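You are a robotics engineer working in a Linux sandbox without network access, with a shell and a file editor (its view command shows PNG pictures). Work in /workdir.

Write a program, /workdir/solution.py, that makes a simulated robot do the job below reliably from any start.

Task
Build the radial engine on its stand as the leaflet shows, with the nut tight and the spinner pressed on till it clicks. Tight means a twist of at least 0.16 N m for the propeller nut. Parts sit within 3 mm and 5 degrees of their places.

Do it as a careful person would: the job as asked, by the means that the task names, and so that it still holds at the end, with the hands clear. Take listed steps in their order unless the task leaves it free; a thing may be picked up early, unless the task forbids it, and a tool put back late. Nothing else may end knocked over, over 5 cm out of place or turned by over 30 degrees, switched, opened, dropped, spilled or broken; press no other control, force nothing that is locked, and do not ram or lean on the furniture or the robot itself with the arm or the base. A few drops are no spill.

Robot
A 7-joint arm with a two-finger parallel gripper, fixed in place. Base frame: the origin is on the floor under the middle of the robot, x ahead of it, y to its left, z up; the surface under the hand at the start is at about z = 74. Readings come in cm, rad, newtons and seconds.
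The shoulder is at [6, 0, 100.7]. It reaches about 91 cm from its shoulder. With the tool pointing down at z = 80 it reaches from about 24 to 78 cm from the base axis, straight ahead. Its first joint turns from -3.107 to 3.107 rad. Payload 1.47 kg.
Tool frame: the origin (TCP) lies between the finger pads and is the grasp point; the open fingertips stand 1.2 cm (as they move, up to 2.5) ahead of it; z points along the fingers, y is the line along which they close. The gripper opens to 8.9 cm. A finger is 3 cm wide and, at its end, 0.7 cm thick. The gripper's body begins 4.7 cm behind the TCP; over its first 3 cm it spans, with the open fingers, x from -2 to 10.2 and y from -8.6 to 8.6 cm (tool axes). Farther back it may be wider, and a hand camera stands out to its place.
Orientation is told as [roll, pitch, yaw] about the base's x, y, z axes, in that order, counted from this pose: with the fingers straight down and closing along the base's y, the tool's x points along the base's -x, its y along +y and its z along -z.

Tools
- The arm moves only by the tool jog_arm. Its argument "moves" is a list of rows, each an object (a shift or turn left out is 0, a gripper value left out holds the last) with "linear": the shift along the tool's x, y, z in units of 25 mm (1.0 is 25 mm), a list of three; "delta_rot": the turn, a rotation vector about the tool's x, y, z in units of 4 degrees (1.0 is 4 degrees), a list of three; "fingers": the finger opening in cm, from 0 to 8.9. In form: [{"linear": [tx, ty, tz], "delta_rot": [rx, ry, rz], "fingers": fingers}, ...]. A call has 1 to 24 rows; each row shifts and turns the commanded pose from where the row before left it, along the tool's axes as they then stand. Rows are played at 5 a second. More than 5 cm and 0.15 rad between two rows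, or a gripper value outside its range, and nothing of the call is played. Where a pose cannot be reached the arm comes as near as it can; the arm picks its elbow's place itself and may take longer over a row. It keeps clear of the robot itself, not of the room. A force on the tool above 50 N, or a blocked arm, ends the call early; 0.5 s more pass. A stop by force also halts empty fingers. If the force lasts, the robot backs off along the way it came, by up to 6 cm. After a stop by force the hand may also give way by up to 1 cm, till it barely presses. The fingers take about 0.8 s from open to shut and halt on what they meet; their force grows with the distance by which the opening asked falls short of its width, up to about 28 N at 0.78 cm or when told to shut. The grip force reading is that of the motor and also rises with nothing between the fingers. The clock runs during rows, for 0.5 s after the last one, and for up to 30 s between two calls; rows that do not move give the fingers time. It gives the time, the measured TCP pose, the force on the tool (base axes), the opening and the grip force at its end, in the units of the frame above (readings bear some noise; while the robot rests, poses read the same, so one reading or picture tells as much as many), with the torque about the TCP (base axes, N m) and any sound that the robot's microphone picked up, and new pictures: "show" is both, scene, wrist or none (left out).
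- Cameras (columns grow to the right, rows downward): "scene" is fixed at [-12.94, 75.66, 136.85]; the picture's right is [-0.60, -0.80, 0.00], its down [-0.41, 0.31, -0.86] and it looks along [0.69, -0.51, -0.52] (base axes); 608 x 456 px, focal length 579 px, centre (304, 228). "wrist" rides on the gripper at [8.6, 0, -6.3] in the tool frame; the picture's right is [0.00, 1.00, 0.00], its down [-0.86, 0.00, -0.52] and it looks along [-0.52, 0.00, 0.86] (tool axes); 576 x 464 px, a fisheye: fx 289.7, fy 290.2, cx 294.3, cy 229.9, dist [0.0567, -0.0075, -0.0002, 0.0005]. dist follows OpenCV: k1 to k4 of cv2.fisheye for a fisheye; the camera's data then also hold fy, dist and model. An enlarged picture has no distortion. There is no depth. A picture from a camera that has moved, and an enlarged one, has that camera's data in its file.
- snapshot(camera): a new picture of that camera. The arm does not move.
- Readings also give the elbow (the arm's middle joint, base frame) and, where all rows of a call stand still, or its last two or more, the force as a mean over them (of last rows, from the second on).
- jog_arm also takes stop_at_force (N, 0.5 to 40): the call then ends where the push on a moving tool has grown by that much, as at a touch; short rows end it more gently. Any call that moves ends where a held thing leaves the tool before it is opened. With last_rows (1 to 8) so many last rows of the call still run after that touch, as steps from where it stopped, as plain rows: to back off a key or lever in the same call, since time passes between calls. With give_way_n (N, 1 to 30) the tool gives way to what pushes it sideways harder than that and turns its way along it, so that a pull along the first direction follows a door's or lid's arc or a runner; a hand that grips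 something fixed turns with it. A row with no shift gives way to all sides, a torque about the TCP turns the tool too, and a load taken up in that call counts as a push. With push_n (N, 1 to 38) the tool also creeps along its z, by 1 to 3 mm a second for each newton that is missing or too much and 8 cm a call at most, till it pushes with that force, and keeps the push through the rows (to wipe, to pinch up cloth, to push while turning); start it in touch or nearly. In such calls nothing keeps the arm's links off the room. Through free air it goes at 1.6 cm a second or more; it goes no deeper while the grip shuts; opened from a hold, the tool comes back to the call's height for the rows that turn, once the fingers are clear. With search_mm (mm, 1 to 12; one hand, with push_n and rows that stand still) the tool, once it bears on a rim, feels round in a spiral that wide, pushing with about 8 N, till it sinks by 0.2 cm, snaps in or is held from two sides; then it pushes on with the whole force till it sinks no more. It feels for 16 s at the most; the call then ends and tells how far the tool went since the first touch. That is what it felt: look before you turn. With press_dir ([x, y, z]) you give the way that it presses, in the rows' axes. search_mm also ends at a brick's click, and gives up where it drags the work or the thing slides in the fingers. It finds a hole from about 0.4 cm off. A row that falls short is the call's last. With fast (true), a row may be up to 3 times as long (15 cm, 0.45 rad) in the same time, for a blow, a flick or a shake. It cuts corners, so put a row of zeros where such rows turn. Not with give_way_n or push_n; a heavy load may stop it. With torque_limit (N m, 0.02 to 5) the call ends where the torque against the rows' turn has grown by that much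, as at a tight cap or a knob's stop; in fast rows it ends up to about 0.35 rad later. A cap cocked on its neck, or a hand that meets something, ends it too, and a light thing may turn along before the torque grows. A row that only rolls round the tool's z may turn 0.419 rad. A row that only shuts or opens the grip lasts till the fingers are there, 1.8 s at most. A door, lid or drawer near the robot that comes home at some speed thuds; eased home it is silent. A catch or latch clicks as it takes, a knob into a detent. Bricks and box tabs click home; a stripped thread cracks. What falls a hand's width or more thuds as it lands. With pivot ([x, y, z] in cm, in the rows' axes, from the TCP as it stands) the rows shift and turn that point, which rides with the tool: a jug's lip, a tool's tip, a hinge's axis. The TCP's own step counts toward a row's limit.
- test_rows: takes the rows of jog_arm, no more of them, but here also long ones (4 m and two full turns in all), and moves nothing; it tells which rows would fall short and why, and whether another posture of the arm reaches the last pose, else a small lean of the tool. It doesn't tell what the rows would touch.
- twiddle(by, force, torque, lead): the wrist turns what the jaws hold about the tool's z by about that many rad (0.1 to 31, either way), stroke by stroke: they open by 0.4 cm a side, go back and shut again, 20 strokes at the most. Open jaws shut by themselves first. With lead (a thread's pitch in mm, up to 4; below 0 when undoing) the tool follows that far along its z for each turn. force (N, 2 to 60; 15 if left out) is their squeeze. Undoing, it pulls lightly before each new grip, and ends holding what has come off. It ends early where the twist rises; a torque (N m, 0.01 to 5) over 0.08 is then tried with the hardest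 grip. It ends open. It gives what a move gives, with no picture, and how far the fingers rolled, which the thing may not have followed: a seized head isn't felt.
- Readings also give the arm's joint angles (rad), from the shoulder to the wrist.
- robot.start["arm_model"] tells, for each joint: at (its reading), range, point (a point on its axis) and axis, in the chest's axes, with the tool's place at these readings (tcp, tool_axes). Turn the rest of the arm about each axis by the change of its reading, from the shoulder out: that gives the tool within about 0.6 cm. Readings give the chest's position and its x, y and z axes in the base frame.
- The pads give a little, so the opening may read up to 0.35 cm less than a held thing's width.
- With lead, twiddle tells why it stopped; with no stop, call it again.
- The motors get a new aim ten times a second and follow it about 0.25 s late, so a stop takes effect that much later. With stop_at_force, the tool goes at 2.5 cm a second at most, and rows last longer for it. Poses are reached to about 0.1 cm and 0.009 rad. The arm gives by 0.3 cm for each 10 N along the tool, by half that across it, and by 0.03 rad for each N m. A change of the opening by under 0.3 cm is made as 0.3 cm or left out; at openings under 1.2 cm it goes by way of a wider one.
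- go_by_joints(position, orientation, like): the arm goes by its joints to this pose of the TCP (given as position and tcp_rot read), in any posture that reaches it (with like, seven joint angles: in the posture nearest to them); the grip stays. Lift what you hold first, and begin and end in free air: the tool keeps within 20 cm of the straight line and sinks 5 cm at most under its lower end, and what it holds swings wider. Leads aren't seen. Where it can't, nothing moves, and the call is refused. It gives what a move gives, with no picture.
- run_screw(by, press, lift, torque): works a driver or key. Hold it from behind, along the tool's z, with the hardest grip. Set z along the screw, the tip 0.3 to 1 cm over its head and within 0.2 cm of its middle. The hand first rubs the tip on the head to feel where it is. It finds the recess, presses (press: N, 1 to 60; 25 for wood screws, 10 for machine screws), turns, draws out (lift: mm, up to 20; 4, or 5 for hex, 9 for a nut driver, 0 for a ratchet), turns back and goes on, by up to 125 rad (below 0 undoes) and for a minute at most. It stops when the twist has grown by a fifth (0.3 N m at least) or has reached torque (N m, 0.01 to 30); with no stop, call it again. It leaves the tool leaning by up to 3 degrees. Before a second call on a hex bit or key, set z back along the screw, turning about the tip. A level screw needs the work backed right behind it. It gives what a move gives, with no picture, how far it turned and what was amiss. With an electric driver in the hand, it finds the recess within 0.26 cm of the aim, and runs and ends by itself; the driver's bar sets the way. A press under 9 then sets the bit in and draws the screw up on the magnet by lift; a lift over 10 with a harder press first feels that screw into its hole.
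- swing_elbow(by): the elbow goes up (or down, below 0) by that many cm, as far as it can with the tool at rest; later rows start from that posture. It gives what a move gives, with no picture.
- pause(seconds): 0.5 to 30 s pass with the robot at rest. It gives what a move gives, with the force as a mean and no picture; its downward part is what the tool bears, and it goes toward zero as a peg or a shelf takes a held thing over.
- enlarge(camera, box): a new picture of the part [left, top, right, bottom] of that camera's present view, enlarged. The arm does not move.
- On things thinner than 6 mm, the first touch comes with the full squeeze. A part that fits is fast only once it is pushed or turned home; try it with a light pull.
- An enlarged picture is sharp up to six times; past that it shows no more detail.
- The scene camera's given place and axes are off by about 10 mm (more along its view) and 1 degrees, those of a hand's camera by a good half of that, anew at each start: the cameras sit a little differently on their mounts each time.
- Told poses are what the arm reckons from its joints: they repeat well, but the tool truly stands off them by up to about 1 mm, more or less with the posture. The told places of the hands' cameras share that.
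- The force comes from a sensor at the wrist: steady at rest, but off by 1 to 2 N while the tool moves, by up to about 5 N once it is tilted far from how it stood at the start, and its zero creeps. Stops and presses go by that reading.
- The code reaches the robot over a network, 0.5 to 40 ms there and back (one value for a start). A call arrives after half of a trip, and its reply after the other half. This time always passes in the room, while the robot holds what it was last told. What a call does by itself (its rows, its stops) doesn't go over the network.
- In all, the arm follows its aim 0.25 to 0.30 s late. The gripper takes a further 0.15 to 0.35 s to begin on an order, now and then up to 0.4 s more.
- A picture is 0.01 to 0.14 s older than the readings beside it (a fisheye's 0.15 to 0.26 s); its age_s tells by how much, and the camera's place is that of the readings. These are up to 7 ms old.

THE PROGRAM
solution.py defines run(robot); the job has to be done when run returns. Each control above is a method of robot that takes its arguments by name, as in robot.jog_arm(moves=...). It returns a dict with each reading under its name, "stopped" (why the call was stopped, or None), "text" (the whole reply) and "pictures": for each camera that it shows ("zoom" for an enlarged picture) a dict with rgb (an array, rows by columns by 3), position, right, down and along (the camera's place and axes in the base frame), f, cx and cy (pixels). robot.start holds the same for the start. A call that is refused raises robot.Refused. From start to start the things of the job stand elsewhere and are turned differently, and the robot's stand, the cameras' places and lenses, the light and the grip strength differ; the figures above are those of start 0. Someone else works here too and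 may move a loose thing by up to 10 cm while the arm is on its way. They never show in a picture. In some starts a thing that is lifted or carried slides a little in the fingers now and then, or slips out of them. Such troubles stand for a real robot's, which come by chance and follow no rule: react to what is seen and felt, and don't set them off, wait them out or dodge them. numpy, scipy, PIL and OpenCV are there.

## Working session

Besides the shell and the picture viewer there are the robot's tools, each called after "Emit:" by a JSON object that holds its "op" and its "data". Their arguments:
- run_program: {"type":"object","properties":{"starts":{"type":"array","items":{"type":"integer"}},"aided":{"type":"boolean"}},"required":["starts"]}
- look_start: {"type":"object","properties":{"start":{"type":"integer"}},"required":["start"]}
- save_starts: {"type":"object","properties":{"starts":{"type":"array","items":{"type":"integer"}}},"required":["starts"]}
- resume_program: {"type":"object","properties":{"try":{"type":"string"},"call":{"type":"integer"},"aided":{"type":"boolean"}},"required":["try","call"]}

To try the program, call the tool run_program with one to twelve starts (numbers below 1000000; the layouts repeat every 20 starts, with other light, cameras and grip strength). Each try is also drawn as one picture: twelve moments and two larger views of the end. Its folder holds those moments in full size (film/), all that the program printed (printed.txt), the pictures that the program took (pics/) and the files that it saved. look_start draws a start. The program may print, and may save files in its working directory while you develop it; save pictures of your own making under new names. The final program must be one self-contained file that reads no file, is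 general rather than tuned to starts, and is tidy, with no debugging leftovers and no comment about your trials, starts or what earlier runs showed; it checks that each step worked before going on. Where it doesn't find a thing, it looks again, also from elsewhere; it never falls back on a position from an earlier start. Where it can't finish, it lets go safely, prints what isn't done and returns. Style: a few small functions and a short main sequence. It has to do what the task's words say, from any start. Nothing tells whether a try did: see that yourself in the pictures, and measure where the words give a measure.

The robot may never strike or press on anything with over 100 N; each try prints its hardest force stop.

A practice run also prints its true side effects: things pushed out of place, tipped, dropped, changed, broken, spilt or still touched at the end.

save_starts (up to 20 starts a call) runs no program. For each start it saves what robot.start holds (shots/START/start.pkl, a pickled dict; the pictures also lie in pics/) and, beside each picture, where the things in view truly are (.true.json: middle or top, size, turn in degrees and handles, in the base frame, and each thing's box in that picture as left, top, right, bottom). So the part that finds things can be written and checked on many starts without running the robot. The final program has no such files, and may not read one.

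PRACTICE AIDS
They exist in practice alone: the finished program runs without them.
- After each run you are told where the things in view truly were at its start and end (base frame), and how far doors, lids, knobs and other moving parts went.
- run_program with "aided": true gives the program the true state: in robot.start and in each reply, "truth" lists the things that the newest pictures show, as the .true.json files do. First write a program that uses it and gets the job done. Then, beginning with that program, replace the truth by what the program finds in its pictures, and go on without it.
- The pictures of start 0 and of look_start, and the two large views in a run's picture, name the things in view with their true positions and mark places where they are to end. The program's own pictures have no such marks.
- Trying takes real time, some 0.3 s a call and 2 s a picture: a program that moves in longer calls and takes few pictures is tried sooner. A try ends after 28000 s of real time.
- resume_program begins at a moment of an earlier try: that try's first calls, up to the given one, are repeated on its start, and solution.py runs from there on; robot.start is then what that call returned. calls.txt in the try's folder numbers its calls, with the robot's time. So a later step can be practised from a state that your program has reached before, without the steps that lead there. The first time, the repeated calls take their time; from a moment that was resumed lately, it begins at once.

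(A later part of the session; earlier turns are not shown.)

```bash
cd /workdir && cat src/c_vision.py src/d_arm.py
```

```text
# ---------------------------------------------------------------- pictures

class View:
    """A picture and its camera. mount corrects the told place of the camera."""

    def __init__(self, picture, mount=np.eye(4)):
        self.picture, self.rgb = picture, picture["rgb"]
        axes = Rotation.from_matrix(np.transpose([picture[k] for k in ("right", "down", "along")]))
        self.told = frame(picture["position"], axes.as_rotvec())
        self.pose = self.told @ mount
        self.focal = np.array([picture["f"], picture.get("fy", picture["f"])])
        self.centre = np.array([picture["cx"], picture["cy"]]) - 0.5
        self.fisheye = picture.get("model") == "fisheye"
        self.log = cv2.GaussianBlur(np.log(self.rgb.astype(np.float32) + 25), (0, 0), 0.8)

    @property
    def eye(self):
        return self.pose[:3, 3]

    def project(self, points, pose=None):
        local = apply(inv(self.pose if pose is None else pose), points)
        if not self.fisheye:
            return local[..., :2] / np.maximum(local[..., 2:], 1e-3) * self.focal + self.centre
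        angle = np.arctan2(norm(local[..., :2], axis=-1, keepdims=True), local[..., 2:])
        bent = angle * np.polyval([*self.picture["dist"][::-1], 1], angle ** 2)
        return unit(local[..., :2]) * bent * self.focal + self.centre

    def rays(self, pixels):
        flat = (np.asarray(pixels, float) - self.centre) / self.focal
        if self.fisheye:
            flat = cv2.fisheye.undistortPoints(flat[None], np.eye(3), np.asarray(self.picture["dist"]))[0]
        return unit(np.c_[flat, np.ones(len(flat))]) @ self.pose[:3, :3].T

    def shows(self, pixels, border=3):
        height, width = self.rgb.shape[:2]
        return ((pixels > border) & (pixels < [width - border, height - border])).all(-1)

    def scale(self, point):
        """Pixels per cm at point."""
        return self.focal[0] / apply(inv(self.pose), point)[2]

    def outline(self, points, directions):
        """Pixels and unit normals of edge points."""
        pixels = self.project(points)
        return pixels, unit(self.project(points + 0.01 * directions) - pixels)[:, ::-1] * [-1, 1]

    def nearest_edges(self, pixels, normals, reach):
        """How far along each normal the picture has an edge, and how clear it is (0 to 1)."""
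        steps = np.arange(-int(2 * reach) - 3, int(2 * reach) + 4)
        sideways = normals[:, None, ::-1] * [1, -1] * np.array([-2, 0, 2])[:, None]
        grid = pixels[:, None, None] + normals[:, None, None] * steps[:, None, None] + sideways[:, None]
        profile = sample(self.log, grid.reshape(len(pixels), -1, 2)).reshape(len(pixels), -1, 3, 3).mean(2)
        slope = norm(profile[:, 2:] - profile[:, :-2], axis=2)
        left, middle, right, steps = slope[:, :-2], slope[:, 1:-1], slope[:, 2:], steps[2:-2]
        peak = (middle >= left) & (middle > right)
        best = (peak * middle / (middle + 0.12) * np.exp(-0.5 * (steps / reach) ** 2)).argmax(1)
        left, middle, right, peak = (a[np.arange(len(best)), best] for a in (left, middle, right, peak))
        fraction = np.clip(0.5 * (left - right) / np.minimum(left - 2 * middle + right, -1e-6), -0.5, 0.5)
        return steps[best] + fraction, peak * middle ** 2 / (middle ** 2 + 0.06 ** 2)


def sample(image, pixels):
    pixels = pixels.astype(np.float32)
    return cv2.remap(image, pixels[..., 0], pixels[..., 1], cv2.INTER_LINEAR, borderMode=cv2.BORDER_REPLICATE)


def moved(pose, change, axes, centre):
    """pose, shifted and turned about centre (in its own axes) by six numbers in the given axes."""
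    pivot = frame(apply(pose, centre))
    return pivot @ frame(axes @ change[:3], axes @ change[3:]) @ inv(pivot) @ pose


def refine(view, shape, guess, spread, axes=np.eye(3), screens=(), reach=0.2):
    """Fits a shape's edges to a picture, starting within about reach of the truth.

    spread says how far the pose may differ from the guess, along and about the axes.
    Returns the pose and the share of the edges that were found (0 to 1).
    """
    change, quality = np.zeros(6), 0.0
    scale = view.scale(apply(guess, shape.middle))
    finest = max(1.2, 0.02 * scale)

    def pose(change):
        return moved(guess, change, axes, shape.middle)

    for count, width in enumerate(np.r_[np.geomspace(max(reach * scale, finest), finest, 9), finest, finest]):
        if count % 4 == 0:
            points, directions = shape.edges(pose(change), view.eye, screens)
            inside = view.shows(view.project(apply(pose(change), points)))
            points, directions = points[inside], directions[inside]
            if len(points) < 20:
                return guess, 0.0
        pixels, normals = view.outline(apply(pose(change), points), directions @ pose(change)[:3, :3].T)
        offsets, clear = view.nearest_edges(pixels, normals, width)
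        slopes = np.array([((view.project(apply(pose(change + d), points)) - pixels) * normals).sum(1) / 1e-4
                           for d in np.eye(6) * 1e-4])
        weights = clear / (1 + (1.5 * offsets / width) ** 2) / width ** 2
        prior = 1 / np.square(np.maximum(spread, 1e-5))
        change += np.linalg.solve(slopes * weights @ slopes.T + np.diag(prior),
                                  slopes * weights @ offsets - prior * change)
        quality = np.mean(clear * np.exp(-0.5 * (offsets / max(1.2, 0.03 * scale)) ** 2))
    return pose(change), quality


def slide(view, shape, guesses, radius, plane=(0, 0, 1), screens=(), keep=3):
    """Slides each guess by up to radius (down and across the picture); returns the best fits, moved within plane."""
    shrink = min(1.0, 14 / view.scale(guesses[0][:3, 3]))
    small = cv2.resize(view.log, None, fx=shrink, fy=shrink, interpolation=cv2.INTER_AREA)
    dx, dy = (cv2.Sobel(small, cv2.CV_32F, *order) / 4 for order in ((1, 0), (0, 1)))
    strength = np.sqrt((dx ** 2 + dy ** 2).sum(2))
    span = (np.multiply(radius, (1, 1)) * shrink * view.scale(guesses[0][:3, 3])).astype(int) + 1
    maps = []
    for angle in np.arange(8) * PI / 8:
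        along = norm(dx * np.cos(angle) + dy * np.sin(angle), axis=2)
        response = ((along / (strength + 1e-6)) ** 4 - 0.25) * strength / (strength + 0.12)
        maps.append(np.pad(cv2.GaussianBlur(response, (0, 0), 0.7), span[:, None]))
    windows = np.lib.stride_tricks.sliding_window_view(np.array(maps), 2 * span + 1, axis=(1, 2))
    fits = []
    for guess in guesses:
        points, directions = shape.edges(guess, view.eye, screens)
        pixels, normals = view.outline(apply(guess, points), directions @ guess[:3, :3].T)
        inside = view.shows(pixels, 1 / shrink + 1)
        if inside.sum() < 20:
            continue
        column, row = ((pixels[inside] + 0.5) * shrink).astype(int).T
        score = windows[np.round(heading(normals[inside].T) * 8 / PI).astype(int) % 8, row, column].mean(0)
        step = (np.unravel_index(score.argmax(), score.shape) - span)[::-1] / shrink
        middle = apply(guess, shape.middle)
        ray = view.rays([view.project(middle) + step])[0]
        place = view.eye + ray * ((middle - view.eye) @ plane) / (ray @ plane)
        fits.append((score.max(), frame(place - middle) @ guess))
    return [pose for _, pose in sorted(fits, key=lambda fit: -fit[0])[:keep]]


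def best_fit(view, shape, guesses, radius, spread, axes=np.eye(3), screens=()):
    """The best pose near any of the guesses, and its quality. Guesses slide square to the axes' z."""
    fits = [(guesses[0], 0.0)]
    for span in (radius, np.minimum(radius, 0.6)):
        starts = slide(view, shape, guesses, span, axes[:, 2], screens)
        fits += [refine(view, shape, start, spread, axes, screens, reach=0.12) for start in starts]
        fits.sort(key=lambda fit: -fit[1])
        guesses = [fits[0][0]]
    return fits[0]


def calibrate(views, stands, doubt):
    """A correction (of about doubt cm) of the camera's seat, and the stand's pose, that agree with all views of it."""
    marks = np.vstack([Turned.circle(3.3, POST_TOP, 3), Turned.circle(5.5, 1.8, 6), [[0, 0, SHAFT_TOP]] * 8])
    seen = [view.project(apply(stand, marks)) for view, stand in zip(views, stands)]

    def stand(x):
        return frame((x[0], x[1], TABLE + x[2]), (0, 0, x[3]))

    def errors(x):
        misses = [view.project(apply(stand(x), marks), view.pose @ frame(x[4:7], x[7:])) - pixels
                  for view, pixels in zip(views, seen)]
        return np.r_[np.ravel(misses) / 3, x[2] / 0.1, x[4:7] / doubt, x[7:] * 50 / doubt]

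    fit = least_squares(errors, np.r_[stands[0][:2, 3], 0, heading(stands[0][:, 0]), np.zeros(6)], loss="soft_l1")
    return frame(fit.x[4:7], fit.x[7:]), stand(fit.x), 3 * np.sqrt(np.mean(fit.fun[:-7] ** 2))


# ---------------------------------------------------------------- the map of the table

def tones(ratio):
    """Lightness and two hues from colours relative to the table top."""
    mix = np.array([[0.33, 0.34, 0.33], [1.0, -1.0, 0.0], [0.5, 0.5, -1.0]])
    return ((ratio - 1) @ mix.T).astype(np.float32)


def grid(pose, xs, ys):
    return apply(pose, np.stack(np.meshgrid(xs, ys, 0, indexing="ij"), -1)[:, :, 0])


def stitch(views, places, screens, treat):
    """The treated views, laid over the places; each place is taken from the steepest view of it."""
    total, weights = 0, 1e-30
    for view in views:
        pixels = view.project(places)
        usable = view.shows(pixels) & (pixels[..., 1] < view.centre[1] + 40)
        usable &= norm(pixels - view.centre, axis=-1) < 300
        for screen in screens:
            usable &= ~screen.hides(places, view.eye)
        slant = norm(places[..., :2] - view.eye[:2], axis=-1) / (view.eye[2] - TABLE)
        weight = (usable * np.exp(-6 * slant ** 2))[..., None]
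        total, weights = total + weight * treat(sample(view.rgb, pixels)), weights + weight
    return (total / weights).astype(np.float32)


def find_front(views):
    """The table's front edge, as a pose whose x points onto the table."""
    middle = np.mean([view.eye for view in views], 0)
    places = grid(shift(middle[0], middle[1], TABLE), *[np.arange(-60, 60, 0.4)] * 2)
    light = np.log(stitch(views, places, [], lambda image: image).mean(2) + 1)
    slopes = np.stack(np.gradient(np.where(light > 0, light, np.nan)), -1)
    steep = norm(slopes, axis=-1) > 0.04
    points, brighter, best = places[steep][:, :2], unit(slopes[steep]), (0, None)
    for yaw in heading(middle) + np.arange(-1.4, 1.4, 0.005):
        inward = np.array([np.cos(yaw), np.sin(yaw)])
        counts, depths = np.histogram(points[brighter @ inward > 0.9] @ inward, np.arange(0, middle[:2] @ inward, 0.4))
        counts = counts[1:] + counts[:-1]
        if len(counts) and counts.max() > best[0]:
            best = counts.max(), turn(z=yaw) @ shift(depths[counts.argmax() + 1], np.cross([*inward, 0], middle)[2], TABLE)
    return best[1] if best[0] > 100 else None


class TableMap:
    """The table from above, without what the screens hide."""
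    CELL = 0.2

    def __init__(self, views, front, screens=()):
        self.front = front
        self.places = grid(front @ shift(z=1), np.arange(0.6, 62, self.CELL), np.arange(-70, 70, self.CELL))
        self.tones = stitch(views, self.places, screens, self.against_table)
        self.open = norm(self.places[..., :2] - SHOULDER[:2], axis=-1) < 92

    @staticmethod
    def against_table(image):
        coarse = cv2.resize(image, None, fx=0.25, fy=0.25, interpolation=cv2.INTER_AREA)
        return tones((image + 8.0) / (cv2.resize(cv2.medianBlur(coarse, 29), image.shape[1::-1]) + 8.0))

    def likeness(self, shape, pose):
        """For each cell, how much it looks like the shape lying there in that pose (up to 1)."""
        points = apply(pose, shape.skin)
        order = np.argsort(points[:, 2])
        cells = np.round(points[order, :2] / self.CELL).astype(int)
        half = np.abs(cells).max() + 6
        template, window = np.zeros((2 * half + 1,) * 2 + (3,), np.float32), np.zeros((2 * half + 1,) * 2, np.float32)
        template[tuple((cells + half).T)], window[tuple((cells + half).T)] = tones(shape.colours[order]), 1
        template = cv2.GaussianBlur(template, (0, 0), 0.8)
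        window = cv2.dilate(window, cv2.getStructuringElement(cv2.MORPH_ELLIPSE, (11, 11)))
        common = cv2.filter2D(self.tones[..., 0], -1, template[..., 0], borderType=cv2.BORDER_CONSTANT)
        for k in (1, 2):
            common += cv2.filter2D(self.tones[..., k], -1, template[..., k], borderType=cv2.BORDER_CONSTANT)
        energy = cv2.filter2D((self.tones ** 2).sum(2), -1, window, borderType=cv2.BORDER_CONSTANT)
        return 2 * common / (energy + (template ** 2).sum())

    def bores(self):
        """For each cell, how much darker it is than all round it."""
        light = cv2.GaussianBlur(self.tones[..., 0], (0, 0), 0.8)
        ring = cv2.circle(np.zeros((9, 9), np.uint8), (4, 4), 4, 1)
        return 4 * (cv2.erode(light, ring) - light)

    def wipe(self, points, margin=1.0):
        """Takes a known thing off the map."""
        near = (norm(self.places - points.mean(0), axis=-1) < 25)
        near[near] = cKDTree(points[:, :2]).query(self.places[near][:, :2])[0] < margin
        self.tones[near], self.open[near] = 0, False

    def find(self, shape, period=0, count=1, avoid=()):
        """The likeliest (likeness, pose) of a shape that looks the same after each period of turn."""
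        yaws = np.arange(0, period, 0.7 / shape.box.high[0]) if period else [0.0]
        scores = np.array([self.bores() if shape.pale else self.likeness(shape, turn(z=yaw)) for yaw in yaws])
        best, found = scores.max(0), []
        for place in avoid:
            best[norm(self.places[..., :2] - place[:2], axis=-1) < 2] = 0
        for _ in range(count):
            cell = np.unravel_index((best * self.open).argmax(), best.shape)
            yaw = heading(self.front[:, 0]) + yaws[scores[:, *cell].argmax()]
            if best[cell] > 0.55:
                found.append((best[cell], shift(*self.places[cell][:2], TABLE) @ turn(z=yaw)))
                self.wipe(apply(found[-1][1], shape.cloud))
        return found


def raised_points(views):
    """Points well above the table, from features that two views share."""
    sift, matcher, found = cv2.SIFT_create(), cv2.BFMatcher(), [np.zeros((0, 3))]
    features = []
    for view in views:
        grey = cv2.resize(cv2.cvtColor(view.rgb, cv2.COLOR_RGB2GRAY), None, fx=2, fy=2, interpolation=cv2.INTER_CUBIC)
        keys, codes = sift.detectAndCompute(cv2.normalize(grey, None, 0, 255, cv2.NORM_MINMAX), None)
        if len(keys) > 10:
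            features.append((view.eye, view.rays([np.divide(key.pt, 2) - 0.25 for key in keys]), codes))
    for (eye, rays, codes), (eye2, rays2, codes2) in combinations(features, 2):
        pairs = [(a.queryIdx, a.trainIdx) for a, b in matcher.knnMatch(codes, codes2, k=2)
                 if a.distance < 0.75 * b.distance]
        if not pairs:
            continue
        one, two = rays[[a for a, _ in pairs]], rays2[[b for _, b in pairs]]
        cross = np.cross(one, two)
        depth = (np.cross(eye2 - eye, two) * cross).sum(1) / np.maximum((cross ** 2).sum(1), 1e-9)
        points = eye + one * depth[:, None]
        good = (np.abs(unit(cross) @ (eye2 - eye)) < 0.5) & (norm(cross, axis=1) > 0.12) & (depth > 15)
        found.append(points[good & (points[:, 2] > TABLE + 2) & (points[:, 2] < TABLE + 32)])
    return np.vstack(found)


def find_leaflet(views):
    """The leaflet as a block that leans away from the views, or None."""
    points = raised_points(views) - [0, 0, TABLE]
    outward = heading(np.mean([view.eye for view in views], 0))
    best, pose = [], None
    for yaw in outward + np.arange(-1.4, 1.4, 0.01):
        board = turn(z=yaw) @ turn(y=LEAFLET_LEAN)
        local = apply(inv(board), points)
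        near = np.abs(local[:, :1] - local[:, 0]) < 0.5
        if near.any() and near.sum(1).max() > len(best):
            best, pose = local[near[near.sum(1).argmax()]], board
    if len(best) < 30:
        return None
    depth, side, _ = np.median(best, 0)
    pose = shift(z=TABLE) @ pose @ shift(depth, side, depth * np.tan(LEAFLET_LEAN))
    across = np.arange(-40, 40, 0.1)
    row = stitch(views, grid(pose @ turn(y=-PI / 2), np.arange(1.5, 9, 0.2), across), [], lambda image: image)
    light = np.log(row.mean(2) + 1)
    darker = np.median(np.minimum(np.roll(light, 4, 1), np.roll(light, -4, 1)) - light, axis=0).clip(0, 0.05)
    rules = (np.abs(across[:, None] - LEAFLET_RULES) < 0.15).any(1)
    return LEAFLET.at(pose @ shift(y=across[np.correlate(darker, rules, "same").argmax()]))


# ---------------------------------------------------------------- the arm

UPRIGHT = turn(x=PI)
OPEN, PAD, PALM = 8.9, 1.55, 4.75


def fingertip(width):
    """How far the fingertips stand ahead of the TCP."""
    return np.sqrt(5.9 ** 2 - (width / 2 - 0.75) ** 2) - 3.38


def fingers(width):
    tip, y = fingertip(width), width / 2
    finger = [Block((-PAD, y, tip - 4.1), (PAD, y + 0.75, tip)), Block((-0.9, y, tip - 5.3), (0.9, y + 1.5, tip - 0.8)),
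              Block((-1.3, y, tip - 7), (1.3, y + 3.3, tip - 4.8)),
              Block((-1.3, 4, tip - 10), (1.3, 5.5 + 0.8 * y, tip - 6.2))]
    return finger + [block.at(turn(z=PI)) for block in finger]


BODY = [Block((-2.9, -5.3, -8), (2.9, 5.3, -PALM)), Block((-3.8, -5.3, -18), (3.8, 5.3, -8)),
        Block((-5.8, -1.9, -12.5), (0, 1.9, -8.4)), Block((7.3, -2.2, -11), (11.5, 2.2, -5.8)),
        Block((0, -1.5, -16), (10, 1.5, -9)), Block((-7, -7, -33), (7, 7, -18))]


def posture(pose):
    """Bearing and radius from the shoulder, height, spin of the wrist, and the tool's lean about its x and y."""
    upright = frame(turn=unit(np.cross(pose[:3, 2], UPRIGHT[:3, 2])) * tilt_between(pose, UPRIGHT)) @ pose
    way = pose[:3, 3] - SHOULDER
    return np.r_[heading(way), norm(way[:2]), pose[2, 3], wrap(heading(way) - heading(upright[:, 0])),
                 turn_between(upright, pose)[:2]]


def posed(bearing, radius, z, spin, roll=0.0, pitch=0.0):
    place = shift(*SHOULDER[:2], z) @ turn(z=bearing) @ shift(radius)
    return place @ turn(z=-spin) @ UPRIGHT @ turn(roll, pitch)


def in_reach(pose, limit=63.0):
    flange = apply(pose, (0, 0, -24.7)) - SHOULDER
    stretch = norm(flange - 7.6 * unit(flange - (flange @ pose[:3, 2]) * pose[:3, 2]))
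    _, radius, _, spin, *_ = posture(pose)
    return stretch < (limit if abs(spin) < 2.6 else 58.0) and radius > 22


class Arm:
    """Keeps the pose last asked for (aim) and the pose last read (pose)."""

    def __init__(self, robot):
        self.robot, self.mount = robot, np.eye(4)
        self.note(robot.start)
        self.lens = View(robot.start["pictures"]["wrist"])
        self.camera = inv(self.pose) @ self.lens.told

    def note(self, reply):
        self.reply, self.width, self.joints = reply, reply["grip_width"], reply["joint angles"]
        self.pose = frame(reply["position"], Rotation.from_euler("xyz", reply["tcp_rot"]).as_rotvec()) @ turn(y=PI)
        self.aim = self.pose

    def call(self, control, **arguments):
        try:
            return getattr(self.robot, control)(**arguments)
        except self.robot.Refused as refusal:
            raise Trouble(f"{control} was refused: {refusal}") from None

    def act(self, control, **arguments):
        """Uses a control; returns why it stopped early, if it did."""
        self.note(self.call(control, **arguments))
        return self.reply["stopped"]

    def jog(self, path, **options):
        rows = [{"linear": (apply(inv(a), b[:3, 3]) / 2.5).tolist(),
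                 "delta_rot": (np.degrees(turn_between(a, b)) / 4).tolist()} for a, b in chain(self.aim, *path)]
        for first in range(0, len(rows), 24):
            if self.act("jog_arm", moves=rows[first:first + 24], **options):
                break
        return self.reply["stopped"]

    def move(self, *poses, step=3.0):
        """Goes straight from pose to pose through free air."""
        goal = poses[-1]
        for way in (poses, [goal]):
            if self.jog([pose for a, b in chain(self.aim, *way) for pose in between(a, b, step, 0.14)] + [goal]):
                raise Trouble(self.reply["stopped"])
            if distance(self.pose, goal) < 0.6 and norm(turn_between(self.pose, goal)) < 0.06:
                self.aim = frame((goal - self.pose)[:3, 3] / 2) @ self.pose
                self.aim = self.aim @ frame(turn=turn_between(self.pose, goal) / 2)
                return
        raise Trouble("the arm fell short")

    def feel(self, pose, force=5.0, step=0.3, **options):
        """Goes gently towards pose; tells whether it got there without a touch."""
        return not self.jog(between(self.aim, pose, step, 0.02), stop_at_force=force, **options)

    def grip(self, width):
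        self.act("jog_arm", moves=[{"fingers": float(np.clip(width, 0, OPEN))}])

    def holds(self):
        return self.width > 0.8 and self.reply["finger_force"] > 8

    def look(self, centre=None, radius=None):
        """A picture from the wrist at rest: all of its view, or enlarged round centre."""
        self.act("pause", seconds=1.0)
        if centre is None:
            return View(self.call("snapshot", camera="wrist")["pictures"]["wrist"], self.mount)
        ball = centre + radius * np.r_[np.eye(3), -np.eye(3)] @ (self.pose @ self.camera)[:3, :3].T
        pixels = np.clip(self.lens.project(ball, self.pose @ self.camera @ self.mount), 0, self.lens.rgb.shape[1::-1])
        box = np.r_[pixels.min(0), pixels.max(0)].tolist()
        return View(self.call("enlarge", camera="wrist", box=box)["pictures"]["zoom"], self.mount)

    def looking_at(self, point, span, yaw, pitch=0.0):
        """The tool pose that has point in the middle of the picture, span from the camera."""
        return frame(point) @ turn(z=yaw) @ UPRIGHT @ turn(y=pitch) @ frame(-apply(self.camera, (0, 0, span)))
```

```bash
cd /workdir && cat src/e_plan.py
```

```text
# ---------------------------------------------------------------- planning

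LIFT = 4.2


@dataclass(eq=False)
class Part:
    kind: Kind
    pose: np.ndarray
    grasp: "Grasp" = None

    def cloud(self):
        return apply(self.pose, self.kind.shape.cloud)

    def load(self):
        """The room that the part takes up while it is held, in the tool's axes."""
        return [self.kind.shape.box.at(inv(self.grasp.tool))]


class Bench:
    """What is known of the table and of the things on it."""

    def __init__(self, bearing):
        self.bearing, self.front, self.leaflet, self.stand = bearing, None, None, None
        self.loose, self.built, self.mistakes = [], [], []
        self.held, self.placed, self.sweeps = None, None, 0

    def mounted(self):
        """The parts on the stand, with the one that has been let go there but is not yet checked."""
        return self.built + [self.placed] * (self.placed is not None)

    def engine(self):
        """The stand and what is built on it, as one shape."""
        members = [(STAND, shift())] + [(part.kind.shape, inv(self.stand) @ part.pose) for part in self.built]
        return Shape([solid.at(pose) for shape, pose in members for solid in shape.solids],
                     np.vstack([apply(pose, shape.ends) for shape, pose in members]), STAND.step)

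    def move_stand(self, pose):
        for part in self.mounted():
            part.pose = pose @ inv(self.stand) @ part.pose
        self.stand = pose

    def obstacles(self, without=None):
        clouds = [part.cloud() for part in self.loose + self.mounted() if part is not without]
        if self.leaflet is not None:
            clouds.append(self.leaflet.points(1.5))
        if self.stand is not None:
            clouds.append(apply(self.stand, STAND.cloud))
        return np.vstack(clouds + [np.zeros((1, 3))])

    def seats(self, kind, grasp):
        """The poses in which a part that is held so may end."""
        seat = self.stand @ shift(z=kind.seat)
        sides = [seat @ turn(z=k * SLOT_ANGLE) for k in range(7)]
        if kind is EXHAUST:
            return [side @ shift(0.08) @ turn(z=-heading(grasp.tool[:, 3])) for side in sides]
        if kind is CYLINDER:
            slots = [side @ shift(SLOT_RADIUS) for side in sides]
            return [slot for slot in slots if all(distance(slot, part.pose) > 2 for part in self.built)]
        if kind is PROPELLER:
            return [seat @ turn(z=heading(self.front[:, 1]) - heading(seat[:, 0]) + half) for half in (0, PI)]
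        return [seat @ yaw for yaw in ALL_ROUND]


def gap(pose, blocks, points):
    """The least distance of the blocks, which ride on pose, from the points."""
    local = apply(inv(pose), points[norm(points - apply(pose, (0, 0, -10)), axis=1) < 28])
    return min(block.gap(local) for block in blocks) if len(local) else np.inf


def is_free(pose, blocks, points, margin):
    lowest = min(apply(pose, block.corners())[:, 2].min() for block in blocks)
    return lowest > TABLE + margin / 8 - 0.1 and gap(pose, blocks, points) > margin


def route(arm, goal, points, load):
    """Poses from the arm's aim to goal, round the shoulder and as low as the things in the way allow."""
    start, end = posture(arm.aim), posture(goal)
    start[3] = arm.joints[6] + wrap(start[3] - arm.joints[6])
    if abs(start[3] + wrap(end[3] - start[3])) < PI + 0.1:
        end[3] = start[3] + wrap(end[3] - start[3])
    count = int(np.abs((end - start) / [0.035, 2, np.inf, 0.12, 0.1, 0.1]).max()) + 2
    shares = np.linspace(0, 1, count)
    steps, blocks = start + shares[:, None] * (end - start), BODY + fingers(arm.width) + load
    steps[:, 1] -= np.sin(PI * shares) * max(0, min(start[1], end[1]) - 60) * min(1, count / 15)
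    steps[1:-1, 2] = min(start[2], end[2]) if load else steps[1:-1, 2]
    for step in steps[1:-1]:
        while not is_free(posed(*step), blocks, points, 1.5):
            step[2] += 1
    steps[:, 2] = (steps[:, 2] - 2.5 * np.abs(np.arange(count) - np.arange(count)[:, None])).max(1)
    return [posed(*step) for step in steps] + [goal]


def travel(arm, bench, goal):
    arm.move(*route(arm, goal, bench.obstacles(), bench.held.load() if bench.held else []), step=4.5)


@dataclass
class Grasp:
    """The tool's pose in the axes of a part, and the width between the fingers there."""
    tool: np.ndarray
    width: float
    room: float = 0.8

    @property
    def opening(self):
        return min(OPEN, self.width + 2 * self.room)


def mounting_grasps(kind):
    """From straight above; at the exhaust ring the hand leans outward, to keep clear of the crankcase."""
    if kind is not EXHAUST:
        return [pitched(grip, kind.tips, kind.width, 0.0) for grip in kind.grips]
    return [Grasp(grip @ shift(z=0.7) @ turn(x=-0.2 * unit(grip[:2, 3]) @ grip[:2, 1]) @ UPRIGHT
                  @ shift(z=0.25 - fingertip(kind.width)), kind.width, 0.5) for grip in kind.grips]


def pitched(grip, tips, width, pitch):
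    """A grasp with the hand pitched about its closing line and the fingers' lowest edge at the height tips."""
    behind = np.copysign(min(PAD * np.cos(pitch), 0.25 / max(np.tan(abs(pitch)), 1e-6)), pitch)
    corner = shift(np.copysign(PAD, pitch), 0, -fingertip(width))
    return Grasp(grip @ shift(-behind, 0, tips) @ UPRIGHT @ turn(y=pitch) @ corner, width)


def can_take(pose, grasp, points, margin=0.4, stretch=63.0):
    blocks, tool = BODY + fingers(grasp.opening), pose @ grasp.tool
    return (in_reach(tool, stretch) and in_reach(shift(z=4) @ tool, stretch)
            and all(is_free(tool @ shift(z=-back), blocks, points, margin) for back in (0, 2, 4.5, 8)))


def effort(arm, tool):
    """Favours poses near the wrist's present spin and far from its stops."""
    spin = posture(tool)[3]
    return abs(spin - posture(arm.aim)[3]) + 2 * max(0, abs(spin) - 1.5)


def plan_mount(arm, part, points):
    """The easiest grasp in which the part can go straight on to the stand, or None."""
    grasps = sorted(mounting_grasps(part.kind), key=lambda grasp: effort(arm, part.pose @ grasp.tool))
    return next((grasp for margin in (1.2, 0.4) for grasp in grasps if can_take(part.pose, grasp, points, margin)), None)


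def plan_fetch(arm, part, points):
    """The least pitched grasp that gets at the part, if need be askew or with the arm stretched; or None."""
    kind = part.kind
    grips = sorted([(grip, kind.width) for grip in kind.grips] + list(kind.spare),
                   key=lambda grip: effort(arm, part.pose @ grip[0] @ UPRIGHT))
    points = np.vstack([points, part.cloud()])
    for (stretch, short), skew, pitch in product(((63, 0), (64.4, 0), (64.4, 0.4), (64.7, 0.8)),
                                                 (0, 0.2, -0.2, 0.4, -0.4)[:5 if kind is CYLINDER else 1],
                                                 (0.0, 0.2, -0.2, 0.4, -0.4, 0.55, 0.7, 0.85, 1.0)):
        for (grip, width), room in product(grips, (0.8, 1.4, 3.0)):
            grasp = Grasp(pitched(grip @ turn(z=skew) @ shift(-short), kind.tips, width, pitch).tool, width, room)
            if can_take(part.pose, grasp, points, 0.5, stretch):
                return grasp
    return None


def plan_grasp(arm, bench, part):
    """A grasp (or None), and whether the part can be mounted in it."""
    points = bench.obstacles(part)
    grasp = plan_mount(arm, part, points)
    return grasp or plan_fetch(arm, part, points), grasp is not None


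def plan_lift(bench, part):
    """Poses that lift the held part off the table, by a way aside where something overhangs it."""
    tool, points = part.pose @ part.grasp.tool, bench.obstacles()
    above = points[points[:, 2] > part.cloud()[:, 2].max() + 0.5]
    for reach, angle in product(np.arange(0, 8, 1.5), np.arange(12) * PI / 6):
        aside = shift(reach * np.cos(angle), reach * np.sin(angle), 0.8) @ tool
        if (all(gap(shift(z=z) @ aside, part.load(), above) > 0.7 for z in np.arange(6))
                and (not reach or in_reach(shift(z=LIFT) @ aside) and all(
                    gap(pose, BODY + fingers(part.grasp.width) + part.load(), points) > 0.2
                    for pose in between(shift(z=0.8) @ tool, aside, 1, 1)))):
            return shift(z=0.8) @ tool, aside, shift(z=LIFT - 0.8) @ aside
    return shift(z=0.8) @ tool, shift(z=LIFT) @ tool


def plan_set_down(bench, part, grasp):
    """A free place near the part where it can be put down in this grasp and then taken to be mounted."""
    points = bench.obstacles(part)
    shadows = cKDTree(points[:, :2])
    places = grid(bench.front, np.arange(7, 40, 2.5), np.arange(-50, 50, 2.5)).reshape(-1, 3)
    places = places[np.abs(norm(places[:, :2] - SHOULDER[:2], axis=1) - 50) < 13]
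    places = places[shadows.query(places[:, :2])[0] > 4.5]
    places = places[np.argsort(norm(places - part.pose[:3, 3], axis=1))]
    for place, spin in product(places, (0, 0.8, -0.8, 1.6, -1.6, 2.4, -2.4)):
        swing = heading(place - SHOULDER) - heading(part.pose[:3, 3] - SHOULDER) + spin
        pose = frame(place) @ turn(z=heading(part.pose[:, 0]) + swing)
        cloud = apply(pose, part.kind.shape.cloud)
        if (shadows.query(cloud[:, :2])[0].min() > 2.5 and apply(inv(bench.front), cloud)[:, 0].min() > 3
                and can_take(pose, grasp, points, 1.0)
                and any(can_take(pose, other, points, 1.2) for other in mounting_grasps(part.kind))):
            return pose
    raise Trouble(f"no free place for the {part.kind.name}")


def drop_height(bench, tool):
    """How far over this pose the hand has to let go, so that its body clears the shaft."""
    points = bench.obstacles()
    return next((z for z in np.arange(0, 2, 0.15) if gap(shift(z=z) @ tool, BODY, points) > 0.25), np.inf)


def plan_seat(arm, bench, part):
    """Where the held part is to end."""
    grasp = part.grasp
    seats = [seat for seat in bench.seats(part.kind, grasp) if in_reach(seat @ grasp.tool)]
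    if not seats:
        raise Trouble(f"the hand cannot get at the place of the {part.kind.name}")
    return min(seats, key=lambda seat: effort(arm, seat @ grasp.tool) + 20 * drop_height(bench, seat @ grasp.tool))
```

```bash
cd /workdir && cat src/f_job.py
```

```text
# ---------------------------------------------------------------- looking

def withdraw(arm, bench):
    """Takes the hand above the leaflet's height, and the elbow over the line from the shoulder to it."""
    bearing, spin = posture(arm.aim)[0], np.copysign(PI / 2, arm.joints[6])
    goal = posed(bearing, 54, TABLE + 34, spin)
    travel(arm, bench, goal)
    if abs(arm.joints[0] - bearing) > 0.3:
        angles = Rotation.from_matrix((goal @ turn(y=PI))[:3, :3]).as_euler("xyz")
        with suppress(Trouble):
            arm.act("go_by_joints", position=goal[:3, 3].tolist(), orientation=angles.tolist(),
                    like=[bearing, 0.2, 0, 1.5, 0, 1.4, spin])


def sweep(arm, bench):
    """Pictures along an arc over the table; another arc each time."""
    withdraw(arm, bench)
    bearing, _, _, spin, *_ = posture(arm.aim)
    radius, bench.sweeps, views = (54, 50, 57)[bench.sweeps % 3], bench.sweeps + 1, []
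    for offset in np.arange(-2.5, 3) * (0.36 if bearing < bench.bearing else -0.36):
        eye = posed(bench.bearing + offset, radius, TABLE + 39, spin, 0, 0.25)
        travel(arm, bench, eye @ frame(-arm.camera[:3, 3]))
        views.append(arm.look())
    return views


def find_furniture(bench, views):
    front, leaflet = find_front(views), find_leaflet(views)
    if front is None or leaflet is None:
        raise Trouble("the table or the leaflet was not found")
    bench.front, bench.leaflet = front, leaflet


def find_parts(bench, views):
    table = TableMap(views, bench.front, [bench.leaflet])
    foot = bench.leaflet.points(0.5)
    table.wipe(foot[foot[:, 2] < TABLE + 3], 1.2)
    table.wipe(apply(bench.stand, STAND.cloud), 1.5)
    for part in bench.mounted():
        table.wipe(part.cloud(), 1.5)
    bench.loose = []
    for kind in PLAINEST_FIRST:
        count = ORDER[len(bench.mounted()):].count(kind)
        avoid = [part.pose[:3, 3] for part in bench.mistakes if part.kind is kind]
        if count:
            bench.loose += [Part(kind, pose) for _, pose in table.find(kind.shape, kind.period, count, avoid)]


def measure_stand(arm, bench):
    """Finds the stand exactly and, while it is bare, how the camera truly sits on the hand."""
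    centre, side, pictures = apply(bench.stand, (0, 0, 5)), np.sign(posture(arm.aim)[3]), []
    for spin, pitch in ((2.3, -0.3), (1.4, 0.35), (0, 0.2), (-1.4, -0.05), (-2.3, 0.35)):
        pose = arm.looking_at(centre, 24, heading(centre - SHOULDER) - side * spin, pitch)
        if in_reach(pose) and is_free(pose, BODY + fingers(arm.width), bench.obstacles(), 1.0):
            travel(arm, bench, pose)
            pictures.append(arm.look(centre, 9).picture)
    engine = bench.engine()

    def fit_all(guesses):
        views = [View(picture, arm.mount) for picture in pictures]
        fits = [(view, *best_fit(view, engine, guesses, 2.5, (1, 1, 1, 0.02, 0.02, 0.1))) for view in views]
        fits = sorted((fit for fit in fits if fit[2] > 0.35), key=lambda fit: -fit[2])
        if len(fits) < 3:
            raise Trouble("the stand was not seen well")
        return [fit[:2] for rank, fit in enumerate(fits) if rank < 3 or fit[2] > 0.8 * fits[0][2]]

    stand = fit_all([bench.stand @ turn(z=yaw) for yaw in np.arange(-5, 5) * SLOT_ANGLE / 10])[0][1]
    for _ in range(2):
        correction, stand, error = calibrate(*zip(*fit_all([stand])), 0.001 if bench.mounted() else 0.5)
        arm.mount = arm.mount @ correction
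    if error > 3:
        raise Trouble("the views of the stand disagree")
    bench.move_stand(stand)


def take_stock(arm, bench):
    """Finds the table, the leaflet, the stand and the loose parts."""
    views = sweep(arm, bench)
    if not bench.mounted():
        find_furniture(bench, views)
        stands = TableMap(views, bench.front, [bench.leaflet]).find(STAND)
        if not stands:
            raise Trouble("the stand was not found")
        bench.stand = stands[0][1]
    measure_stand(arm, bench)
    views = [View(view.picture, arm.mount) for view in views]
    if not bench.mounted():
        find_furniture(bench, views)
    find_parts(bench, views)


def fit_part(arm, kind, guesses, radius, spread, axes=np.eye(3)):
    """Looks at a part that is expected near the middle one of the guesses; returns its pose and the fit's quality."""
    shape = kind.shape
    view = arm.look(apply(guesses[len(guesses) // 2], shape.middle), min(shape.box.high[0], 7) + np.max(radius) + 0.5)
    return best_fit(view, shape, guesses, radius, spread, axes, [block.at(arm.pose) for block in fingers(arm.width)])


def yawed(part, span):
    """The part's pose, turned in fine steps by up to span."""
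    steps = int(span * part.kind.shape.box.high[0] / 0.3) if part.kind.period else 0
    return [part.pose @ turn(z=span * k / max(steps, 1)) for k in range(-steps, steps + 1)]


def measure_loose(arm, bench, part):
    """Puts the pose of a part that lies on the table right."""
    pose, quality = fit_part(arm, part.kind, yawed(part, 0.8), 2.0, (0.5, 0.5, 0, 0, 0, 0.2 * bool(part.kind.period)))
    if quality < 0.4:
        bench.mistakes.append(part)
        raise Trouble(f"no {part.kind.name} where it was expected")
    part.pose = pose


def measure_held(arm, part):
    """Puts the grasp right: the part may have slid or swung between the pads, and the ring may have rolled."""
    kind, pads = part.kind, arm.pose @ shift(z=fingertip(arm.width) - 0.7)
    rolls = np.linspace(-0.24, 0.24, 9) if kind is EXHAUST else [0]
    guesses = [pads @ turn(roll, swing) @ inv(pads) @ arm.pose @ inv(part.grasp.tool)
               for roll, swing in product(rolls, np.linspace(-0.6, 0.6, 25))]
    spread = 0.3, 0.1, 0.3, 0.01 + 0.05 * (kind is EXHAUST), 0.15, 0.03 * bool(kind.period)
    pose, quality = fit_part(arm, kind, guesses, (1.2, 0.25), spread, arm.pose[:3, :3])
    if quality < 0.45 or not arm.holds():
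        raise Trouble(f"the {kind.name} is not in the hand as it should be")
    part.grasp = Grasp(inv(pose) @ arm.pose, part.grasp.width)


def measure_placed(arm, part):
    """The pose of a part that has been let go on the stand, and the fit's quality."""
    return fit_part(arm, part.kind, yawed(part, 0.3), 1.0, (0.2, 0.2, 0.2, 0.03, 0.03, 0.03 * bool(part.kind.period)))


# ---------------------------------------------------------------- handling

def approach(arm, bench, part):
    """Comes over the part and measures it; returns a grasp, and whether it serves for mounting."""
    for attempt in range(4):
        grasp, direct = plan_grasp(arm, bench, part)
        if grasp is None:
            break
        hover = part.pose @ grasp.tool @ shift(z=-8)
        if attempt and distance(hover, arm.aim) < 2.5 and norm(turn_between(hover, arm.aim)) < 0.3:
            arm.move(hover)
            return grasp, direct
        arm.grip(grasp.opening)
        travel(arm, bench, hover)
        measure_loose(arm, bench, part)
    raise Trouble(f"the hand cannot get at the {part.kind.name}")


def take(arm, bench, part, grasp):
    tool = part.pose @ grasp.tool
    arm.grip(grasp.opening)
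    arm.move(tool @ shift(z=-4.5), step=2)
    if not arm.feel(tool, 6, 0.45):
        raise Trouble(f"the fingers met something on the way to the {part.kind.name}")
    arm.grip(0)
    if arm.width < grasp.width - 0.55:
        raise Trouble(f"the {part.kind.name} was missed")
    bench.loose.remove(part)
    bench.held, part.grasp = part, grasp


def let_go(arm, bench, room):
    """Opens the fingers by room on each side and draws them off."""
    arm.grip(arm.width + 2 * room)
    bench.held = None
    arm.move(arm.aim @ shift(z=-3), step=1)


def set_down(arm, bench, part, place):
    tool = place @ part.grasp.tool
    travel(arm, bench, shift(z=LIFT) @ tool)
    arm.feel(shift(z=-0.1) @ tool, 4)
    if arm.pose[2, 3] > tool[2, 3] + 1.5 or not arm.holds():
        raise Trouble(f"the {part.kind.name} could not be put down")
    let_go(arm, bench, 0.8)
    part.pose = place
    bench.loose.append(part)
    arm.move(tool @ shift(z=-8))


def pick(arm, bench, kind):
    """Takes a part of that kind in a grasp for mounting, if need be by way of a better place on the table."""
    parts = sorted((part for part in bench.loose if part.kind is kind), key=lambda part: distance(part.pose, bench.stand))
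    part = next((part for part in parts if plan_grasp(arm, bench, part)[0]), None)
    if part is None:
        raise Trouble(f"no {kind.name} within reach")
    for _ in range(3):
        grasp, direct = approach(arm, bench, part)
        place = None if direct else plan_set_down(bench, part, grasp)
        take(arm, bench, part, grasp)
        arm.move(*plan_lift(bench, part), step=1)
        if direct:
            return part
        set_down(arm, bench, part, place)
    raise Trouble(f"the {kind.name} cannot be taken from above")


def clear_hand(arm, bench):
    """Puts down what the hand holds, and gets the hand into free air."""
    part = bench.held
    if part is None or not arm.holds():
        with suppress(Trouble):
            let_go(arm, bench, 0.4)
        arm.feel(arm.aim @ shift(z=-5), 15, 0.5)
        return
    if distance(arm.pose, bench.stand @ shift(z=10)) < 14:
        arm.feel(shift(z=max(0, TABLE + SHAFT_TOP + 4 - arm.pose[2, 3])) @ arm.aim, 15)
    now = arm.pose @ inv(part.grasp.tool)
    part.pose = shift(*now[:2, 3], TABLE) @ turn(z=heading(now[:, 0]))
    set_down(arm, bench, part, plan_set_down(bench, part, part.grasp))


# ---------------------------------------------------------------- mounting

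THREAD_PITCH_MM, TWIST = 1.25, 0.25


def height(arm, part):
    """How far the held part is above part.pose."""
    return (arm.pose @ inv(part.grasp.tool))[2, 3] - part.pose[2, 3]


def sink(arm, part, goal, step=0.15, aside=(0, 0)):
    """Lowers the held part to the height goal, giving way sideways where it rubs; tells whether it got there."""
    options, stalls = {}, 0
    while stalls < 3:
        before = height(arm, part)
        if before < goal + 0.12 or arm.feel(shift(*aside, goal - before) @ arm.aim, 5.5, step, **options):
            return True
        if not arm.holds():
            raise Trouble(f"the {part.kind.name} slipped out")
        options, aside, stalls = {"give_way_n": 1}, (0, 0), stalls + (before - height(arm, part) < 0.03)
    return height(arm, part) < goal + 0.3


def enter(arm, bench, part, aside):
    """Brings the held part over its place, and a little way on to the shaft or into the slot."""
    def over(height, nudge=(0, 0)):
        return shift(*np.add(aside, nudge), height) @ part.pose @ part.grasp.tool

    rim, planned = (POST_TOP if part.kind is CYLINDER else SHAFT_TOP) - part.kind.seat, part.pose @ part.grasp.tool
    travel(arm, bench, over(rim + 1.5))
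    for nudge in [(0, 0)] * 2 + [(0.15 * np.cos(a), 0.15 * np.sin(a)) for a in np.arange(6) * 2.4]:
        measure_held(arm, part)
        tool = part.pose @ part.grasp.tool
        if tilt_between(tool, planned) > 0.15 or drop_height(bench, tool) > drop_height(bench, planned) + 0.4:
            raise Trouble(f"the {part.kind.name} has slid in the fingers")
        arm.move(over(rim + 0.8, nudge))
        arm.move(over(rim + 0.3, nudge))
        if click_on(arm, part) if part.kind is SPINNER else sink(arm, part, rim - 0.9):
            return
        arm.move(shift(z=rim + 0.5 - height(arm, part)) @ arm.aim, over(rim + 1.5), step=0.5)
    raise Trouble(f"the {part.kind.name} does not go in")


def lower(arm, bench, part, aside):
    """Takes the held part down until it bears on its seat, or as far as the shaft lets the hand go."""
    drop = drop_height(bench, part.pose @ part.grasp.tool)
    if not (sink(arm, part, drop + 2, 0.5) and sink(arm, part, drop + 0.4, 0.3, aside) and sink(arm, part, drop + 0.1)):
        raise Trouble(f"the {part.kind.name} sticks")
    if not drop and arm.feel(shift(z=-0.6 - height(arm, part)) @ arm.aim, 4, 0.1):
        raise Trouble(f"the {part.kind.name} finds no seat")


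def click_on(arm, part):
    """Presses the spinner on; tells whether it clicked and went home."""
    arm.feel(shift(z=-height(arm, part)) @ arm.aim, 4, 0.15)
    for force in (15, 20, 26):
        arm.jog([arm.aim] * 8, push_n=force)
        if "heard:" in arm.reply["text"]:
            return height(arm, part) < 0.3
    return False


def mount(arm, bench, part):
    """Puts the held part in its place, the nut on its thread, and draws the hand off."""
    kind = part.kind
    part.pose = plan_seat(arm, bench, part)
    outward = -2 * (part.pose @ part.grasp.tool)[:2, 2] * (kind is EXHAUST)
    enter(arm, bench, part, outward)
    if kind is NUT:
        arm.feel(part.pose @ part.grasp.tool, 5, 0.15)
        tighten(arm, bench, part)
    elif kind is not SPINNER:
        lower(arm, bench, part, -outward)
    bench.placed = part
    let_go(arm, bench, 0.25)
    arm.move(shift(z=5 if kind is CYLINDER else max(3, TABLE + SHAFT_TOP + 4 - arm.aim[2, 3])) @ arm.aim)
    arm.grip(OPEN)


def tighten(arm, bench, part):
    """Screws the nut down until it bears with the twist."""
    for _ in range(8):
        stopped = arm.act("twiddle", by=14, lead=THREAD_PITCH_MM, torque=TWIST)
        bench.held = None
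        pose, quality = measure_placed(arm, Part(NUT, shift(z=height(arm, part)) @ part.pose))
        above = pose[2, 3] - part.pose[2, 3]
        if quality < 0.4:
            raise Trouble("the nut is not on its thread")
        if stopped and "torque asked" in stopped and above < 0.2:
            return
        tool = shift(z=above) @ part.pose @ mounting_grasps(NUT)[0].tool
        tool = posed(*posture(tool)[:3], 0.5)
        arm.move(shift(z=0.6) @ tool)
        arm.move(tool)
        part.grasp = Grasp(inv(shift(z=above) @ part.pose) @ tool, NUT.width)
    raise Trouble("the nut does not get tight")


def inspect(arm, bench, part):
    """Checks that the part sits right, in doubt from more sides; if it does not, the hand takes it back."""
    middle, fits = apply(part.pose, part.kind.shape.middle), []
    for spin in (None, 1.2, -1.2):
        if spin or distance(arm.aim, part.pose) > 18:
            travel(arm, bench, arm.looking_at(middle, 26, heading(middle - SHOULDER) - (spin or 0), 0.2))
        pose, quality = measure_placed(arm, part)
        if quality > 0.5 and distance(pose, part.pose) < 0.28 and norm(turn_between(pose, part.pose)) < 0.075:
            return
        fits.append((pose, quality))
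    part.pose, quality = max(fits, key=lambda fit: fit[1])
    bench.placed = None
    if quality > 0.45:
        bench.loose.append(part)
        arm.grip(part.grasp.width + 1)
        travel(arm, bench, part.pose @ part.grasp.tool @ shift(z=-10))
        take(arm, bench, part, Grasp(part.grasp.tool, part.grasp.width, 0.4))
    raise Trouble(f"the {part.kind.name} does not sit right")


def install(arm, bench, kind):
    if abs(arm.joints[0] - posture(arm.aim)[0]) > 0.8:
        withdraw(arm, bench)
    if bench.placed is None:
        mount(arm, bench, pick(arm, bench, kind))
    inspect(arm, bench, bench.placed)
    bench.built, bench.placed = bench.mounted(), None


def persist(arm, bench, kind):
    """Installs a part; after trouble it empties the hand, takes stock anew and tries again."""
    for attempt in range(8):
        try:
            if attempt:
                clear_hand(arm, bench)
            if attempt or not bench.built:
                take_stock(arm, bench)
            return install(arm, bench, kind)
        except Trouble as trouble:
            print(f"Trouble: {trouble}")
    raise Trouble("too many tries")


def run(robot):
    arm = Arm(robot)
    scene = View(robot.start["pictures"]["scene"])
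    sight = scene.pose[:3, 2]
    bench = Bench(heading(scene.eye + sight * (TABLE - scene.eye[2]) / sight[2] - SHOULDER))
    try:
        for kind in ORDER:
            persist(arm, bench, kind)
        print("The engine is built.")
    except Trouble:
        print("Not mounted:", ", ".join(kind.name for kind in ORDER[len(bench.built):]))
        with suppress(Trouble):
            clear_hand(arm, bench)
    with suppress(Trouble):
        withdraw(arm, bench)
```

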